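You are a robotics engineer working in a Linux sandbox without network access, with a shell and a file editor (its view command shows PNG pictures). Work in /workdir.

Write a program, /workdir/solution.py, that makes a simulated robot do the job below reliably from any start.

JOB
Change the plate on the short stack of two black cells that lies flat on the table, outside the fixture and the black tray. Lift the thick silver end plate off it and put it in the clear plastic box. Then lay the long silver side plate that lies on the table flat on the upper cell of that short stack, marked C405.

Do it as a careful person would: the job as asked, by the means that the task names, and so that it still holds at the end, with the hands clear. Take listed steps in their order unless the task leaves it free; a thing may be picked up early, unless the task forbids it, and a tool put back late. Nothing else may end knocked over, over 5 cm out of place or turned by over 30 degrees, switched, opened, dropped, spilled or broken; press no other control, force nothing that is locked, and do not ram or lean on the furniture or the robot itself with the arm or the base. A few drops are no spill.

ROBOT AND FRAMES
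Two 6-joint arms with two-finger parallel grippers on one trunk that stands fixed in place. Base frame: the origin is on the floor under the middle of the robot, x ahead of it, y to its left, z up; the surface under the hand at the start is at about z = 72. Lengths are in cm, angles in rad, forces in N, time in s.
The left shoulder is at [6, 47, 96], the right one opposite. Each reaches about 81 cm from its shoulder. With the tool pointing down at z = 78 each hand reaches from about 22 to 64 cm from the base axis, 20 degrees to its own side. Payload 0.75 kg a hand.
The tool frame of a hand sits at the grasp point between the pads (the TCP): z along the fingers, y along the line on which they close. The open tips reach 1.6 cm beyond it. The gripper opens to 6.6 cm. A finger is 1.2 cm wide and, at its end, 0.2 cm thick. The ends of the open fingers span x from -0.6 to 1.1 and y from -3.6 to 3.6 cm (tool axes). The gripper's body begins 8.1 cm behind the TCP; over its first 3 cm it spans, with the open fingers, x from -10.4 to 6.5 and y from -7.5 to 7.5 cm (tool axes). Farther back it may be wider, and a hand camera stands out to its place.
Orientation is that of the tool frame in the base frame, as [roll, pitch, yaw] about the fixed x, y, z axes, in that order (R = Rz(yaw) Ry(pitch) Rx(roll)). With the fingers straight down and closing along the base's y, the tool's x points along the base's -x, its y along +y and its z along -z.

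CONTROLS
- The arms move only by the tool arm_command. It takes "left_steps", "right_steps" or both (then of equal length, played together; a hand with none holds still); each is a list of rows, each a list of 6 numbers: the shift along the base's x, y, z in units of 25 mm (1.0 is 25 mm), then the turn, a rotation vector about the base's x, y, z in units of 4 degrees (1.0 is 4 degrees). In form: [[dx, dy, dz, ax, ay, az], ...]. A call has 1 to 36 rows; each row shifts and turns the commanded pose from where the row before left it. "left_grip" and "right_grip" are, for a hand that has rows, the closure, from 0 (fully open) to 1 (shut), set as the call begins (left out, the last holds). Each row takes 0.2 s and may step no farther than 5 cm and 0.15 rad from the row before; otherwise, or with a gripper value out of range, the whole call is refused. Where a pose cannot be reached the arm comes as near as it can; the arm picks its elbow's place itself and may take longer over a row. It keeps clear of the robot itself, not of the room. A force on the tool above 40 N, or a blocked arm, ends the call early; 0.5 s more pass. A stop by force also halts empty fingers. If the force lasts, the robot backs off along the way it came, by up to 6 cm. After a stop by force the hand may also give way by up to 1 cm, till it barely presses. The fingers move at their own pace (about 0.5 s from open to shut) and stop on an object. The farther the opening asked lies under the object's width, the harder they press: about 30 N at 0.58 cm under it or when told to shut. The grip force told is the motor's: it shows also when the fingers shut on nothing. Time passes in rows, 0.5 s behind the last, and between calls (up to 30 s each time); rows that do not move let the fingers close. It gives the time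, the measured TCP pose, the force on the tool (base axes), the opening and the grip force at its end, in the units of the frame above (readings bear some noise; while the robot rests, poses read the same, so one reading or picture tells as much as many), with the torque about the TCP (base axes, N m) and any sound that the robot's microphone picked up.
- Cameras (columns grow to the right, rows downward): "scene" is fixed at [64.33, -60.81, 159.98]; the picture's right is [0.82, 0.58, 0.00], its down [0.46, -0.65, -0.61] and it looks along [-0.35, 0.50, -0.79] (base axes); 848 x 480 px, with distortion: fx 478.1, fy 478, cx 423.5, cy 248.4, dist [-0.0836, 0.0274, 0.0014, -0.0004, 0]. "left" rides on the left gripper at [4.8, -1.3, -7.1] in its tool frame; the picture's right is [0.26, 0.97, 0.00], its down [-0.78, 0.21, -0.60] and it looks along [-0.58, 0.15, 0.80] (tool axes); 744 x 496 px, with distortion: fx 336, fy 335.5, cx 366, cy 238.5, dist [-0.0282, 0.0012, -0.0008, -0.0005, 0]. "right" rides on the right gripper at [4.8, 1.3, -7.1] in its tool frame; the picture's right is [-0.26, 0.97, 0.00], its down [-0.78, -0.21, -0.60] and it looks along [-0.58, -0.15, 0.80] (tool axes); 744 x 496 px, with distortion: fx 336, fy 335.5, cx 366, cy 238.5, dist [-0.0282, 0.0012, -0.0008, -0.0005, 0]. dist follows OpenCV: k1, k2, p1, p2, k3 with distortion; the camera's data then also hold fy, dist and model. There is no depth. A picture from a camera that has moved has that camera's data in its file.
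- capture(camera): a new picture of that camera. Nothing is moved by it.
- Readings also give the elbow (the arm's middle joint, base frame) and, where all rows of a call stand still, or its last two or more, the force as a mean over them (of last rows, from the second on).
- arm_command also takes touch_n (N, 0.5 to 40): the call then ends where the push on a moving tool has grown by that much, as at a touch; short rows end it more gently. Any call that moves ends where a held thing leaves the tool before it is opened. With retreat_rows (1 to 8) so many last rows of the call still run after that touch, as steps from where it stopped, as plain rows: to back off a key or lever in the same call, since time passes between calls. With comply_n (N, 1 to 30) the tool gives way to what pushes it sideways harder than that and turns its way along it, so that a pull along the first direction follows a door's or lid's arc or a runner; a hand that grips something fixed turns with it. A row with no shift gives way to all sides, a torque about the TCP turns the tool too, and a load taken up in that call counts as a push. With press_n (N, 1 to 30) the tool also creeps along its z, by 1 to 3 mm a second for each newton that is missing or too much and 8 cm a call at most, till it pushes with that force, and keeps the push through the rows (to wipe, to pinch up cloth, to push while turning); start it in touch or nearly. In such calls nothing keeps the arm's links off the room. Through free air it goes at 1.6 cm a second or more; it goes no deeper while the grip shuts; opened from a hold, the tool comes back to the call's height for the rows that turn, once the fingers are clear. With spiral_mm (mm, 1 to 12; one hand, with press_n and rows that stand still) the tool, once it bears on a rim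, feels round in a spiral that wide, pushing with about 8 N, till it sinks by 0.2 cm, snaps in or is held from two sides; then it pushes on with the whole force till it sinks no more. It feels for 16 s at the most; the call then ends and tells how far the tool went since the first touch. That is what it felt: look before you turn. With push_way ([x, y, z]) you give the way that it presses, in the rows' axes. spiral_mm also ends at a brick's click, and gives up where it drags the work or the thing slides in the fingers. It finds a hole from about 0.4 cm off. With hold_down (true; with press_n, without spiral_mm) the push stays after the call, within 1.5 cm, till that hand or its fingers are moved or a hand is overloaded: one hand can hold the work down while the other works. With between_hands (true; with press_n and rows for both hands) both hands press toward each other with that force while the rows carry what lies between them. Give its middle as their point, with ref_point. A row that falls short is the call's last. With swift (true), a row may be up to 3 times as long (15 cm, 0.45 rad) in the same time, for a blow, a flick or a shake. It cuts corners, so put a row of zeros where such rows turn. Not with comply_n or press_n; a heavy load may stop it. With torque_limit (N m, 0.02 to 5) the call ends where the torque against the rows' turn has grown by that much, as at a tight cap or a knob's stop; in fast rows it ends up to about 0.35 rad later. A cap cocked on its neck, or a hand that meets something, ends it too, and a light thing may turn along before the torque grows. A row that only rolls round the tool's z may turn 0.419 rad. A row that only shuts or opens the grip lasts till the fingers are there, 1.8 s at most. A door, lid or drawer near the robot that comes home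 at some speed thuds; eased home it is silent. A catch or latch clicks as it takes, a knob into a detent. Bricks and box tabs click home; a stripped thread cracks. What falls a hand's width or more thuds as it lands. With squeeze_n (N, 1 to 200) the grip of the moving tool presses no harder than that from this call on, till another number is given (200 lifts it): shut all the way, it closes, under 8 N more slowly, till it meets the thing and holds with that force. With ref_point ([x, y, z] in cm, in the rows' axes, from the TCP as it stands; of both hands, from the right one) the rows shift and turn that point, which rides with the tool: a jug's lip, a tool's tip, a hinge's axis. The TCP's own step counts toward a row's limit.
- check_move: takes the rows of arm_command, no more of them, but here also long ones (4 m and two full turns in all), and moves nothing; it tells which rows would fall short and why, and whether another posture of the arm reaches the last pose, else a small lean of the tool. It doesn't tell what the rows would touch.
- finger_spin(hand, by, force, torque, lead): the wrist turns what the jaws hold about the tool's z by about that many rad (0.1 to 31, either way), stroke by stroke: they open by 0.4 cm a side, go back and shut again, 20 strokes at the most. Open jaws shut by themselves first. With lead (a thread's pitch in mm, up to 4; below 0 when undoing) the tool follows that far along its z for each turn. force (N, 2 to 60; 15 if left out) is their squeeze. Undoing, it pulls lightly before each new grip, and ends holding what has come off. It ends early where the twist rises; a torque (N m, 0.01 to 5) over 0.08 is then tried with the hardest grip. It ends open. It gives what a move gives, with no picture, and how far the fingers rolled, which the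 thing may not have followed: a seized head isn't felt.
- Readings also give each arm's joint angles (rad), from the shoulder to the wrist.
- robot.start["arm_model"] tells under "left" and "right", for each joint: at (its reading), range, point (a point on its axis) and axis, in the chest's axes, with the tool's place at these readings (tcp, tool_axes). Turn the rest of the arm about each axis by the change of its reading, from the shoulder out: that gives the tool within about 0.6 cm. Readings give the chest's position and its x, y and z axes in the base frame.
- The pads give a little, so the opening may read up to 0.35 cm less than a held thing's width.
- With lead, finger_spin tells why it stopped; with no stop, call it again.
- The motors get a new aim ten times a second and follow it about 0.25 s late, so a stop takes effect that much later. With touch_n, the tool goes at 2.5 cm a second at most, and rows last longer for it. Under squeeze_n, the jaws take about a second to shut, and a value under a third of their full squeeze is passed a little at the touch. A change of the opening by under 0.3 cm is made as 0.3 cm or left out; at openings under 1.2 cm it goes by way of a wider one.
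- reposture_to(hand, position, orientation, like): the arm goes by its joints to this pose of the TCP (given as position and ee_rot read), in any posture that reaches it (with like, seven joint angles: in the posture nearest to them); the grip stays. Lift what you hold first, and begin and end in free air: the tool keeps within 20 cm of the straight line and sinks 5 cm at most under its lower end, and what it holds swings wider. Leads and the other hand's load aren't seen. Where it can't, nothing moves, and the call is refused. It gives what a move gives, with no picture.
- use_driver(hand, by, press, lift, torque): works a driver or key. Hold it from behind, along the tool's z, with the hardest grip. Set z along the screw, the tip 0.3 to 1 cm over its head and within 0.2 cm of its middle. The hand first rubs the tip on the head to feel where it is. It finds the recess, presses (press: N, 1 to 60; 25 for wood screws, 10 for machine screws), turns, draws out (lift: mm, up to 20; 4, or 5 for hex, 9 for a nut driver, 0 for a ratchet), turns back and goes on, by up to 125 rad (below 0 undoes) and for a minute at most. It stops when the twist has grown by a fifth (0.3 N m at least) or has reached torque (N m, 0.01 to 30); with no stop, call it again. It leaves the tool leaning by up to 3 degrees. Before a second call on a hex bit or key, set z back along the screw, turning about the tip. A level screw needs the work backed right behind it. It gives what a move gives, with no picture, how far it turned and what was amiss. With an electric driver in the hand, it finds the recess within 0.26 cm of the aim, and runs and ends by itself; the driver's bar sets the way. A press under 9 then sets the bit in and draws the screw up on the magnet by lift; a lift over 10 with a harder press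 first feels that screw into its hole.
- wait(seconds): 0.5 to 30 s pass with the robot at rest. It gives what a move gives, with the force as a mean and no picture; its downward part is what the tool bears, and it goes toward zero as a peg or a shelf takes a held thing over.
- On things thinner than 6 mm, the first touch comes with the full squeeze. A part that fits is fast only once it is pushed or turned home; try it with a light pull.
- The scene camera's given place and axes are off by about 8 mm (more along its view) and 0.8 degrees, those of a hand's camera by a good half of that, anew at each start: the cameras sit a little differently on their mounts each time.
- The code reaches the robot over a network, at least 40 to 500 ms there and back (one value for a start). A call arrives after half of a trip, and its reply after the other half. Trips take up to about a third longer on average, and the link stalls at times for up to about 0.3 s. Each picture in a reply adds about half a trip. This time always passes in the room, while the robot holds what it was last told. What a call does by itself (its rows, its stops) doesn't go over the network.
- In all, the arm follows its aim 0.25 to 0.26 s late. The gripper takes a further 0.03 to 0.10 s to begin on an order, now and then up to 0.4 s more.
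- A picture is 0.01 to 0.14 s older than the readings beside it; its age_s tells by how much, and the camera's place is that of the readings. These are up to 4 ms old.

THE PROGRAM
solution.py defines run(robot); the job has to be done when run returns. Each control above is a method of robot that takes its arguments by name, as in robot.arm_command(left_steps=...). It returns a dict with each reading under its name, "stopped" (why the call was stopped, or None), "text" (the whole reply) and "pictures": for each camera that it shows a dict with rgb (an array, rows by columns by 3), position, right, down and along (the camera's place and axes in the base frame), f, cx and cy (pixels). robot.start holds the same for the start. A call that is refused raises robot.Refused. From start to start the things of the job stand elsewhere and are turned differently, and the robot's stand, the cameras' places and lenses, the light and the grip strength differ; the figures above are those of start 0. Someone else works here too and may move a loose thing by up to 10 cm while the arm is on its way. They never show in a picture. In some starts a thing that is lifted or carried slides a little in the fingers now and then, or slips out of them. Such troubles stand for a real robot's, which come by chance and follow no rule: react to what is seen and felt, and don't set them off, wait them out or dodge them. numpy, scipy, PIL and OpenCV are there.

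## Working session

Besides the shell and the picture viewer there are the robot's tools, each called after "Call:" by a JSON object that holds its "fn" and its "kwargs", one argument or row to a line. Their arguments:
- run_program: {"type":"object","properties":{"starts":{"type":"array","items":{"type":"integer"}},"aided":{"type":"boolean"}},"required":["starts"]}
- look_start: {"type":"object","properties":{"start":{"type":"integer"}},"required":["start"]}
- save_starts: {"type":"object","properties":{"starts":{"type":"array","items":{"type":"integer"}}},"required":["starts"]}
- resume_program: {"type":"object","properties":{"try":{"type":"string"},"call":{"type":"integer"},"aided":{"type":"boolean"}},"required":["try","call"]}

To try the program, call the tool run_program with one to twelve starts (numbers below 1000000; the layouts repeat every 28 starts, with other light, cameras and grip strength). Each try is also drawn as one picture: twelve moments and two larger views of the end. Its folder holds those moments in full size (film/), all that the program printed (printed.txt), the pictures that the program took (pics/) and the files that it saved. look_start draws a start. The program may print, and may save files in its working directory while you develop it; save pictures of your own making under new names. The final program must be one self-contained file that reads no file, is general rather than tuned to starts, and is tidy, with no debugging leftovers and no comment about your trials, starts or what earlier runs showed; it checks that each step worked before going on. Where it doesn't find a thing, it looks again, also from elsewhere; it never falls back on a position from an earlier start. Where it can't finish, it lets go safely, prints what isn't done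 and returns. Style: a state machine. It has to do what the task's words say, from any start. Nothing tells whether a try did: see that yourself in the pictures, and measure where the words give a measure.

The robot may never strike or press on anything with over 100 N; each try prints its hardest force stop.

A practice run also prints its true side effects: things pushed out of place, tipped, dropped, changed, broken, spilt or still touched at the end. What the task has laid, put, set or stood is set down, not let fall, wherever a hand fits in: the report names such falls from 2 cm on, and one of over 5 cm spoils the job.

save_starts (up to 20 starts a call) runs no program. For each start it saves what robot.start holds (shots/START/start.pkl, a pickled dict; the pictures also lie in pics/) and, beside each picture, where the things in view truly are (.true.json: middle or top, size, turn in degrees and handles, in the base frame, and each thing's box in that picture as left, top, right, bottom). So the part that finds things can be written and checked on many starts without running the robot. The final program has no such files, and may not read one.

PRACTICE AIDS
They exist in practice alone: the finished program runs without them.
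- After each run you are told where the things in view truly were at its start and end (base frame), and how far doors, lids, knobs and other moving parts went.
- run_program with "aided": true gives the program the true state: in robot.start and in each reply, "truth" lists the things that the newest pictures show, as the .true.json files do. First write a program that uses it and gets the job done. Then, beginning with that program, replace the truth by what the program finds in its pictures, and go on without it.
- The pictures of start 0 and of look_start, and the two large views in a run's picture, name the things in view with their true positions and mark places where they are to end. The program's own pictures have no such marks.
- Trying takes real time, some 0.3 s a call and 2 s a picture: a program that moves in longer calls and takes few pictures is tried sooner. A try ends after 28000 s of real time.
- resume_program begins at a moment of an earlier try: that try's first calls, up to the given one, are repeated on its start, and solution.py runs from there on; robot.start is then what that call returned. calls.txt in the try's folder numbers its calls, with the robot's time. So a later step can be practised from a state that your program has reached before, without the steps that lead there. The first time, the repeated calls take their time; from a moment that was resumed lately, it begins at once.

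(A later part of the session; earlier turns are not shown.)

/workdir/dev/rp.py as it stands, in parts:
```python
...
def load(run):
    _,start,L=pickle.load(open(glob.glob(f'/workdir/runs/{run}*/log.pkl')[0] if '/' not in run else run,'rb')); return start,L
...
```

View /workdir/view/a.png

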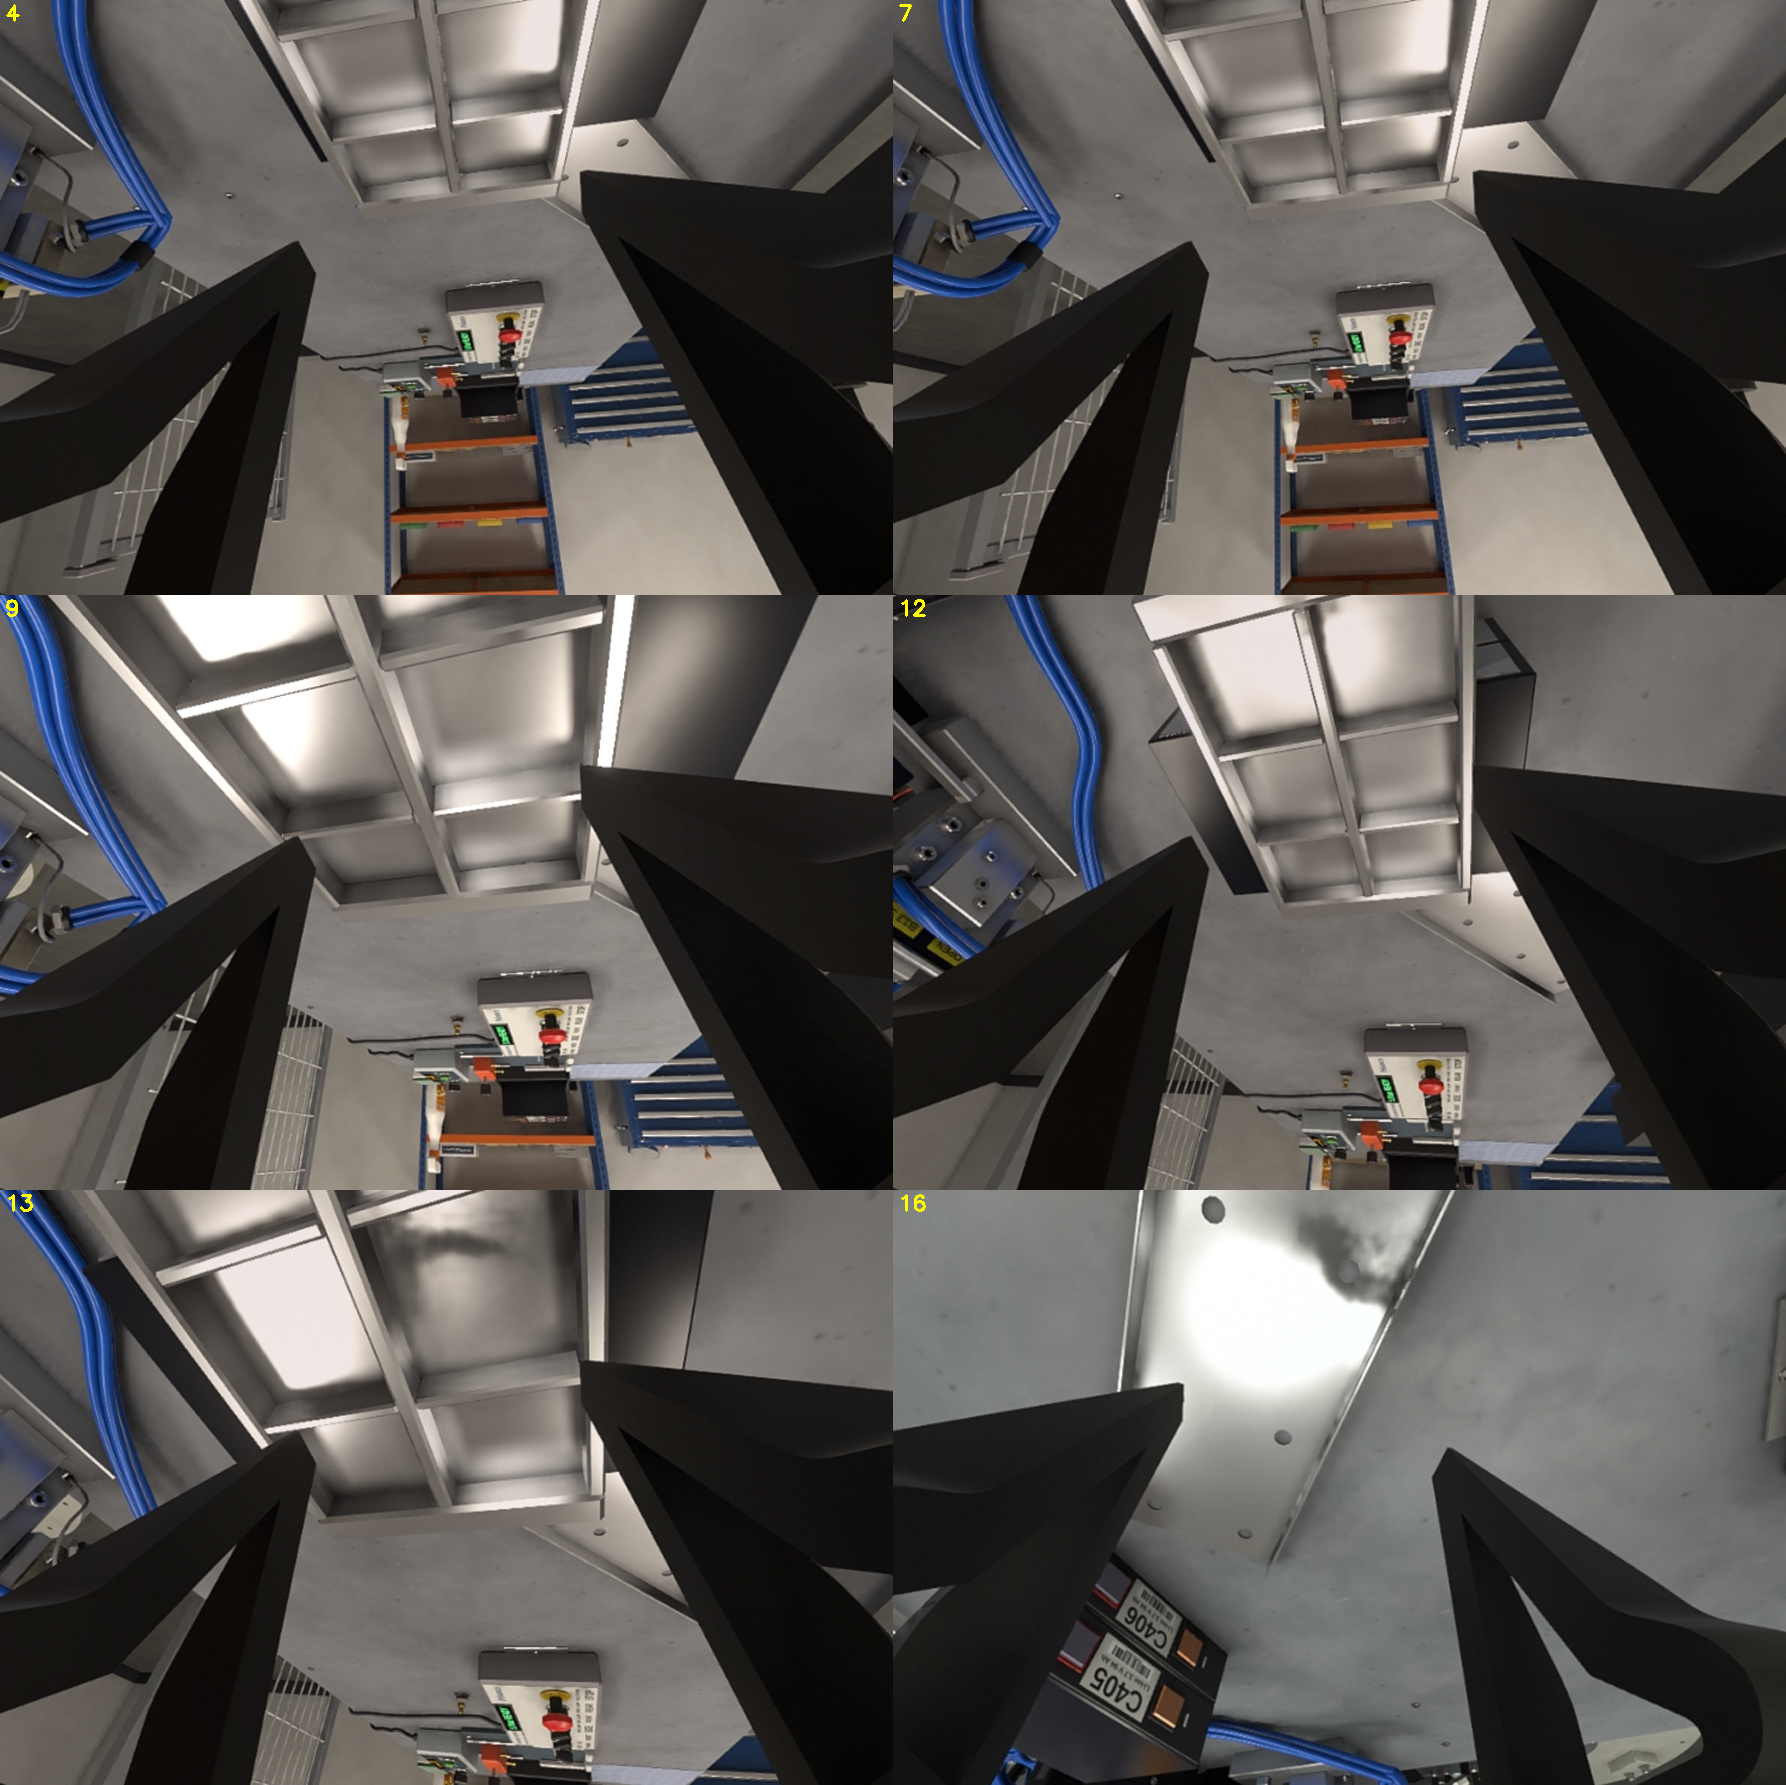

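```bash
cd /workdir && python3 dev/p1.py 2>&1 | cut -c1-260
```

```text
 0 end  | r#0 c1.6 g(-0.4,0.0) l25 h80>-180 at[0. 0.] gap[2.3 2.6] r[56.9 43.5] rt(3, 96) 0.6s
 0 side | l#0 c1.5 g(1.6,-5.3) l45 h-92>-10 at[0. 0.] gap[2.3 2.3] r[36.2 56.8] rt(3, 92) 1.0s
 1 end  | r#0 c4.1 g(2.6,-1.6) l40 h5>-15 at[-4.5 -1.5] gap[2.8 2.8] r[56.1 54.6] rt(2, 88) | r#0 c0.4 g(-0.4,0.0) l30 h75>172 at[0. 0.] gap[3.  2.3] r[56.1 45.3] rt(3, 96) 0.8s
 1 side | l#0 c1.6 g(-0.4,-5.3) l45 h-50>-10 at[0.  0.6] gap[2.3 2.3] r[41.7 57.1] rt(3, 94) 0.9s
 2 end  | l#0 c6.5 g(-2.6,-1.6) l45 h-20>-60 at[-4.5  1.5] gap[2.6 2.6] r[57.3 53.2] rt(3, 90) | r#0 c0.6 g(-0.4,0.0) l30 h35>-180 at[0. 0.] gap[3.  2.3] r[56.5 51.7] rt(4, 96) 0.9s
 2 side | l#0 c1.1 g(-1.6,5.3) l45 h21>-5 at[0. 0.] gap[2.3 2.3] r[43.2 56.5] rt(3, 88) 0.8s
 3 end  | l#0 c5.3 g(-2.6,-1.6) l45 h-5>-90 at[-24.   2.] gap[2.6 2.6] r[55.8 41.4] rt(3, 98) | r#0 c0.0 g(-0.4,0.0) l20 h0>0 at[0. 0.] gap[3.2 2.6] r[55.6 41.1] rt(3, 95) 1.0s
 3 side | l#0 c3.2 g(-0.4,5.3) l0 h-2>-140 at[-5. 21.] gap[2.8 2.8] r[49.8 47.4] rt(3, 85) | l#0 c0.2 g(0.4,5.3) l40 h40>0 at[0. 0.] gap[2.4 2.4] r[44.5 55.9] rt(3, 87) 1.8s
 4 end  | r#0 c3.1 g(-0.4,0.0) l30 h70>-180 at[0. 0.] gap[2.  2.3] r[57.5 47.3] rt(4, 96) 0.5s
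 4 side | l#0 c0.3 g(0.4,5.3) l40 h3>0 at[0. 0.] gap[2.4 2.4] r[44.8 56.4] rt(3, 87) 0.9s
 5 end  | r#0 c4.9 g(2.6,-1.6) l45 h0>90 at[-4.5 -1.5] gap[2.6 2.5] r[55.9 56.6] rt(2, 88) | r#6 c1.9 g(0.4,0.0) l35 h0>-89 at[ 0. -2.] gap[2.4 1.9] r[56.  41.5] rt(3, 92) 2.8s
 5 side | l#0 c1.1 g(1.6,-5.3) l45 h77>-5 at[0. 0.] gap[2.3 2.3] r[44.5 56.5] rt(3, 86) 0.9s
 6 end  | r#0 c5.3 g(-2.6,-1.6) l40 h5>0 at[-4.5  1.5] gap[2.8 2.8] r[56.3 54.2] rt(2, 88) | r#0 c1.5 g(-0.4,0.0) l30 h85>-180 at[0. 0.] gap[2.2 2.3] r[56.2 49.8] rt(4, 96) 0.9s
 6 side | r#0 c2.9 g(3.6,-5.3) l40 h58>5 at[0. 0.] gap[2.4 2.4] r[56.8 55.2] rt(2, 87) 0.8s
 7 end  | r#0 c1.6 g(-0.4,0.0) l30 h85>0 at[0. 0.] gap[2.  2.3] r[56.4 28.4] rt(3, 92) 0.5s
 7 side | l#0 c3.2 g(1.6,-5.3) l40 h-53>-15 at[0.  0.6] gap[2.4 2.4] r[32.7 56.9] rt(3, 92) 1.0s
 8 end  | r#0 c1.6 g(-0.4,0.0) l30 h85>0 at[0. 0.] gap[2.  2.3] r[56.4 28.4] rt(3, 92) 0.5s
 8 side | l#0 c3.2 g(-0.4,5.3) l0 h-43>-140 at[-15.  16.] gap[2.8 2.8] r[48.7 45.2] rt(3, 85) | r#0 c0.2 g(0.4,5.3) l35 h40>5 at[0. 0.] gap[2.6 2.6] r[55.8 56. ] rt(2, 85) 1.9s
 9 end  | r#0 c3.1 g(-0.4,0.0) l30 h70>-180 at[0. 0.] gap[2.  2.3] r[57.5 47.2] rt(4, 96) 0.5s
 9 side | l#0 c3.3 g(-0.4,5.3) l0 h-27>-160 at[ 0. 26.] gap[2.8 2.8] r[36.2 48.1] rt(3, 85) | l#0 c0.3 g(0.4,5.3) l40 h20>0 at[0. 0.] gap[2.4 2.4] r[41.1 56.3] rt(3, 87) 1.9s
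10 end  | r#0 c3.1 g(-0.4,0.0) l30 h70>-180 at[0. 0.] gap[2.  2.3] r[57.5 47.2] rt(4, 96) 0.5s
10 side | l#0 c0.3 g(-0.4,-5.3) l40 h9>0 at[0. 0.] gap[2.4 2.4] r[37.9 56.3] rt(3, 87) 1.0s
11 end  | r#0 c0.3 g(-0.4,0.0) l25 h85>170 at[0. 0.] gap[3.1 2.6] r[56.5 40.9] rt(3, 96) 0.5s
11 side | l#4 c3.0 g(-1.6,5.3) l15 h-49>0 at[0.  0.6] gap[2.9 2.9] r[34.1 57.1] rt(3, 88) 2.3s
12 end  | r#0 c2.8 g(-0.4,0.0) l30 h75>0 at[0. 0.] gap[3.  2.3] r[58.  25.6] rt(3, 96) 0.5s
12 side | l#0 c3.0 g(1.6,5.3) l45 h21>-25 at[0. 0.] gap[2.3 2.3] r[48.2 56.6] rt(3, 86) 1.0s
13 end  | r#0 c5.1 g(-2.6,-1.6) l40 h5>-10 at[-20.   6.] gap[2.8 2.8] r[56.3 53.6] rt(3, 88) | r#0 c0.0 g(-0.4,0.0) l10 h80>0 at[0. 0.] gap[3.2 2.6] r[53.  38.5] rt(3, 95) 0.9s
13 side | l#0 c3.8 g(0.4,5.3) l0 h91>100 at[-20.  21.] gap[2.8 2.8] r[53.4 42.9] rt(4, 76) | r#0 c0.8 g(0.4,5.3) l45 h100>10 at[0. 0.] gap[2.3 2.3] r[54.3 55.8] rt(2, 85) 1.8s
14 end  | r#0 c0.6 g(-0.4,0.0) l30 h90>1 at[0. 0.] gap[3.  2.3] r[55.9 25.1] rt(3, 96) 0.5s
14 side | l#0 c0.1 g(-0.4,-5.3) l35 h-130>0 at[0. 0.] gap[2.6 2.6] r[45.2 54.4] rt(3, 85) 1.2s
15 end  | r#0 c3.1 g(-0.4,0.0) l30 h70>-180 at[0. 0.] gap[2.  2.3] r[57.5 47.3] rt(4, 96) 0.5s
15 side | l#0 c0.3 g(0.4,5.3) l40 h-73>0 at[0. 0.] gap[2.4 2.4] r[40.6 56.3] rt(4, 87) 1.1s
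16 end  | l#0 c6.5 g(-2.6,-1.6) l45 h-20>-60 at[-4.5  1.5] gap[2.6 2.6] r[57.3 53.2] rt(3, 90) | r#0 c0.7 g(-0.4,0.0) l30 h35>-180 at[0. 0.] gap[3.  2.3] r[56.5 51.7] rt(4, 96) 0.9s
16 side | l#0 c1.1 g(-1.6,5.3) l45 h91>-5 at[0. 0.] gap[2.3 2.3] r[47.7 56.5] rt(4, 88) 0.8s
17 end  | r#0 c3.4 g(-0.4,0.0) l35 h75>4 at[2.  0.1] gap[2.9 1.9] r[56.7 30.8] rt(3, 96) 0.5s
17 side | l#0 c3.0 g(1.6,5.3) l45 h-93>-25 at[0. 0.] gap[2.3 2.3] r[49.  56.6] rt(4, 88) 1.0s
18 end  | r#0 c3.1 g(-0.4,0.0) l30 h70>-180 at[0. 0.] gap[2.  2.3] r[57.5 47.3] rt(4, 96) 0.6s
18 side | l#0 c0.3 g(-0.4,-5.3) l40 h69>0 at[0. 0.] gap[2.4 2.4] r[43.9 56.3] rt(3, 87) 1.0s
19 end  | l#0 c5.3 g(-2.6,-1.6) l45 h-5>-90 at[-24.   2.] gap[2.6 2.6] r[55.8 41.4] rt(3, 98) | r#0 c0.0 g(-0.4,0.0) l20 h0>0 at[0. 0.] gap[3.2 2.6] r[55.6 41.1] rt(3, 95) 0.9s
19 side | l#0 c1.8 g(1.6,-5.3) l25 h-1>-5 at[-0.6  0. ] gap[2.8 2.8] r[47.5 57.5] rt(3, 86) 0.9s
20 end  | r#0 c3.2 g(-0.4,0.0) l30 h70>179 at[0. 0.] gap[1.9 2.3] r[57.5 51.7] rt(3, 92) 0.5s
20 side | l#0 c3.3 g(0.4,-5.3) l0 h-27>-160 at[ 0. 21.] gap[2.8 2.8] r[44.3 50.4] rt(3, 85) | l#0 c0.3 g(-0.4,-5.3) l40 h20>0 at[0. 0.] gap[2.4 2.4] r[44.2 56.3] rt(3, 87) 2.2s
21 end  | r#0 c1.6 g(-0.4,0.0) l25 h80>-180 at[0. 0.] gap[2.3 2.6] r[56.9 43.5] rt(3, 96) 0.5s
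21 side | l#0 c1.5 g(1.6,-5.3) l45 h-173>-10 at[0. 0.] gap[2.3 2.3] r[53.6 56.8] rt(4, 95) 1.2s
22 end  | r#0 c4.0 g(2.6,-1.6) l30 h0>-30 at[-4.5  0. ] gap[3. 3.] r[55.9 56. ] rt(2, 88) | r#0 c0.9 g(-0.4,0.0) l20 h60>176 at[0. 0.] gap[3.2 2.6] r[56.1 44.5] rt(3, 96) 0.9s
22 side | l#0 c3.2 g(0.4,5.3) l35 h-1>40 at[-20.  16.] gap[2.6 2.6] r[55. 47.] rt(3, 78) | r#0 c0.1 g(0.4,-5.3) l25 h40>-5 at[0. 0.] gap[2.8 2.4] r[54.6 55.8] rt(3, 87) 1.7s
23 end  | r#0 c1.1 g(-0.4,0.0) l30 h85>-3 at[ 1.  -0.1] gap[3.  2.5] r[56.4 24.2] rt(3, 96) 0.5s
23 side | l#0 c2.7 g(-1.6,5.3) l40 h-174>-15 at[0.  0.6] gap[2.4 2.4] r[56.7 56.9] rt(4, 88) 1.1s
24 end  | r#0 c5.3 g(2.6,-1.6) l40 h0>-10 at[-20.   2.] gap[2.4 2.8] r[57.  49.5] rt(3, 88) | r#0 c0.0 g(-0.4,0.0) l10 h80>9 at[0. 0.] gap[3.2 2.6] r[53.9 39.6] rt(3, 95) 0.9s
24 side | l#0 c1.6 g(0.4,5.3) l45 h-56>-10 at[0.  0.6] gap[2.3 2.3] r[51.4 57.1] rt(3, 87) 0.8s
25 end  | l#0 c5.2 g(-2.6,-1.6) l45 h-5>-90 at[-24.  -2.] gap[2.6 2.6] r[55.8 44.1] rt(3, 98) | r#0 c0.0 g(-0.4,0.0) l10 h0>-5 at[0. 0.] gap[3.2 2.6] r[53.5 43.4] rt(3, 95) 0.9s
25 side | l#0 c0.2 g(-0.4,-5.3) l40 h-145>0 at[0. 0.] gap[2.4 2.4] r[52.5 55.8] rt(4, 87) 1.0s
26 end  | r#0 c1.6 g(-0.4,0.0) l25 h80>-180 at[0. 0.] gap[2.3 2.6] r[56.9 43.5] rt(3, 96) 0.5s
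26 side | l#0 c1.5 g(-1.6,5.3) l45 h13>-10 at[0. 0.] gap[2.3 2.3] r[40.1 56.8] rt(2, 86) 1.0s
27 end  | r#0 c0.8 g(-0.4,0.0) l30 h90>4 at[0. 0.] gap[3.  2.3] r[55.9 26.4] rt(3, 96) 0.5s
27 side | l#0 c1.9 g(1.6,5.3) l45 h98>-15 at[0. 0.] gap[2.3 2.3] r[43.7 56.7] rt(4, 88) 1.0s
```

```bash
cd /workdir && cat dev/kin.py dev/ex5.py && tail -60 runs/010_start11/printed.txt && python3 -c "
import pickle;d=pickle.load(open('shots/0/start.pkl','rb'));print(d['arm_model']['right'])"; python3 -c "import cv2,scipy,numpy;print(cv2.__version__,scipy.__version__,numpy.__version__)"
```

```text
import copy
import math
import numpy as np
import cv2
from scipy.spatial.transform import Rotation


def rot(v):
    return Rotation.from_rotvec(v).as_matrix()


def rotvec(R):
    return Rotation.from_matrix(R).as_rotvec()


def rpy(a):
    return Rotation.from_euler("xyz", a).as_matrix()


def rz(a):
    return rot([0, 0, a])


def tool(azimuth, lean, flip=False):
    """fingers lean by `lean` toward `azimuth`; camera on the low side unless flip"""
    R = rz(azimuth) @ rot([0, -lean, 0]) @ np.diag([-1.0, 1.0, -1.0])
    return R @ np.diag([-1.0, -1.0, 1.0]) if flip else R


class Chain:
    """Kinematics of one arm, from the robot's own description of its joints."""
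    JOINTS = [0, 1, 3, 4, 5, 6]

    def __init__(self, start, side):
        model = start["arm_model"][side]
        chest, axes = np.array(start["chest position"]), np.array(start["chest axes"]).T
        j = self.JOINTS
        self.at = np.array(model["at"])[j]
        self.range = np.array(model["range"])[j]
        self.points = np.array(model["point"])[j] @ axes.T + chest
        self.axes = np.array(model["axis"])[j] @ axes.T
        self.axes /= np.linalg.norm(self.axes, axis=1)[:, None]
        self.tcp = axes @ model["tcp"] + chest
        self.tool = Rotation.from_matrix(axes @ np.array(model["tool_axes"]).T).as_matrix()

    def forward(self, q):
        R, t = np.eye(3), np.zeros(3)
        points, axes = [], []
        for p, a, d in zip(self.points, self.axes, q - self.at):
            points.append(R @ p + t)
            axes.append(R @ a)
            turn = cv2.Rodrigues(a * d)[0]
            t = t + R @ (p - turn @ p)
            R = R @ turn
        return R @ self.tcp + t, R @ self.tool, np.array(points), np.array(axes)

    def jacobian(self, q):
        p, _, points, axes = self.forward(q)
        return np.vstack([np.cross(axes, p - points).T, axes.T])

    def inverse(self, p, R, q):
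        q = np.array(q, float)
        for _ in range(60):
            p1, R1, _, _ = self.forward(q)
            e = np.r_[p - p1, rotvec(R @ R1.T)]
            if np.abs(e).max() < 1e-4: break
            d = np.linalg.solve(self.jacobian(q), e)
            q += d * min(1, 0.2 / np.abs(d).max())
        return q

np.set_printoptions(suppress=True, precision=1, linewidth=200)
import pickle
def run(robot):
    if 'arm_model' not in robot.start:
        st=pickle.load(open('/workdir/shots/11/start.pkl','rb')); robot.start['arm_model']=st['arm_model']; robot.start.setdefault('chest position',st['chest position'])
    a=Arm(robot,'right'); a.closure=1.0
    def at(R,z,lean=0.3):
        p=np.array([40,-5,z,1.3,lean,0]); P=a.posture(p); h=P.wrist[2]-96
        return p+np.r_[(math.sqrt(R*R-h*h)-length(P.wrist[:2]-a.shoulder[:2]))*unit(P.bearing),0,0,0]
    def go(p,step):
        poses=a.blend(a.pose,p,np.linspace(0,1,max(1,math.ceil(length((p-a.pose)*[1,1,1,28,28,28])/step))+1)[:,None])
        R=orientation(poses); shifts=np.diff(poses[:,:3]-R@TIP,axis=0); turns=Rotation.from_matrix(R[1:]@np.swapaxes(R[:-1],1,2)).as_rotvec()
        rows=np.c_[shifts/2.5,turns/(4*DEG)][:36]; r=robot.arm_command(right_steps=rows.tolist()); a.read(r)
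        return ('STOP%s/%d'%(r['stopped'][15:17],len(rows)) if r['stopped'] else 'ok')+' R%.1f z%.1f F%.0f'%(a.posture(a.pose).reach,a.pose[2],length(np.array(r['right_ft_force'])))
    base=a.pose.copy()
    def at(R,z,lean=base[4]):
        p=base.copy(); p[2]=z; p[4]=lean; P=a.posture(p); h=P.wrist[2]-96
        return p+np.r_[(math.sqrt(R*R-h*h)-length(P.wrist[:2]-a.shoulder[:2]))*unit(P.bearing),0,0,0]
    def down(R):
        for k in range(3):
            go(at(R,max(a.pose[2],84)),1.0)
            if abs(a.posture(a.pose).reach-R)<0.3: break
        for k in range(12):
            z=a.pose[2]; go(at(R,z-np.clip(z-82.5,0.8,4)),1.0)
            if a.pose[2]<82 and z-a.pose[2]<0.3: break
        go(raised(a.pose,-0.8),1)
    for R in (56.2,57.2,55.0):
      for name,step,dR,dz in (('same',1.5,0,13),('slow',0.4,0,13),('out',1.5,0.8,13),('in',1.5,-3,13),('inslow',0.4,-3,13),('short',1,0,2)):
        down(R); o=['from R%.1f z%.1f'%(a.posture(a.pose).reach,a.pose[2])]
        for k in range(1 if dz>5 else 7): o.append(go(at(R+dR,a.pose[2]+dz),step))
        print(R,name,o)
56.2 same ['from R56.1 z81.5', 'STOP6 /9 R55.7 z82.6 F3']
56.2 slow ['from R56.2 z81.5', 'ok R55.7 z88.5 F15']
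56.2 out ['from R56.2 z81.5', 'STOP8 /9 R55.9 z82.3 F10']
56.2 in ['from R56.2 z81.5', 'ok R52.9 z90.0 F23']
56.2 inslow ['from R56.3 z81.5', 'ok R53.2 z89.7 F27']
56.2 short ['from R56.3 z81.5', 'ok R56.2 z81.5 F18', 'ok R56.2 z81.5 F24', 'ok R56.2 z82.1 F29', 'ok R56.2 z82.4 F20', 'ok R56.5 z83.0 F37', 'STOP3 /3 R56.5 z83.1 F11', 'ok R56.3 z82.6 F23']
57.2 same ['from R57.2 z81.5', 'STOP7 /9 R56.5 z82.0 F13']
57.2 slow ['from R57.1 z81.5', 'STOP22/34 R56.6 z82.1 F3']
57.2 out ['from R57.2 z81.5', 'STOP9 /9 R57.3 z82.8 F9']
57.2 in ['from R57.2 z81.5', 'STOP8 /10 R54.7 z81.9 F18']
57.2 inslow ['from R57.2 z81.5', 'ok R53.8 z89.0 F28']
57.2 short ['from R57.2 z81.5', 'ok R57.2 z81.5 F10', 'ok R57.2 z81.5 F16', 'ok R57.2 z81.8 F11', 'ok R57.2 z82.3 F18', 'ok R57.4 z83.0 F29', 'STOP3 /3 R57.5 z83.1 F13', 'ok R57.3 z82.4 F34']
55.0 same ['from R54.9 z81.6', 'ok R55.0 z91.6 F15']
55.0 slow ['from R55.1 z81.5', 'ok R54.7 z89.4 F14']
55.0 out ['from R55.1 z81.5', 'ok R55.2 z89.3 F14']
55.0 in ['from R55.0 z81.5', 'ok R51.7 z89.7 F25']
55.0 inslow ['from R55.0 z81.5', 'ok R51.7 z89.6 F26']
55.0 short ['from R55.0 z81.5', 'ok R55.0 z81.5 F25', 'ok R55.0 z81.9 F14', 'ok R55.1 z83.3 F14', 'ok R55.1 z83.4 F35', 'STOP3 /3 R55.2 z83.7 F10', 'ok R55.1 z83.3 F24', 'ok R55.1 z84.4 F19']
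{'at': [0.86481, 0.08919, 0.0, 1.20445, 0.00192, 1.85912, 0.86411], 'range': [[-3.05433, 3.05433], [-1.81514, 1.22173], [0.0, 0.0], [0.03491, 3.10669], [-3.05433, 3.05433], [-1.8326, 2.19911], [-3.05433, 3.05433]], 'point': [[6.0, -47.0, -4.81], [6.0, -47.0, 0.0], [6.0, -47.0, 0.0], [11.58, -40.45, 29.35], [24.06, -25.82, 34.82], [30.3, -18.5, 37.56], [30.21, -18.57, 27.09]], 'axis': [[0.0, 0.0, 1.0], [-0.761, 0.6488, 0.0], [0.0, 0.0, 0.0], [-0.761, 0.6488, 0.0], [0.624, 0.7319, 0.2737], [-0.7613, 0.6484, 0.0018], [-0.0086, -0.0074, -0.9999]], 'slides': [False, False, False, False, False, False, False], 'tcp': [30.14, -18.64, 17.59], 'tool_axes': [[-1.0, -0.0004, 0.0078], [-0.0004, 1.0, -0.0074], [-0.0078, -0.0074, -0.9999]]}
4.12.0 1.16.1 2.3.5
```

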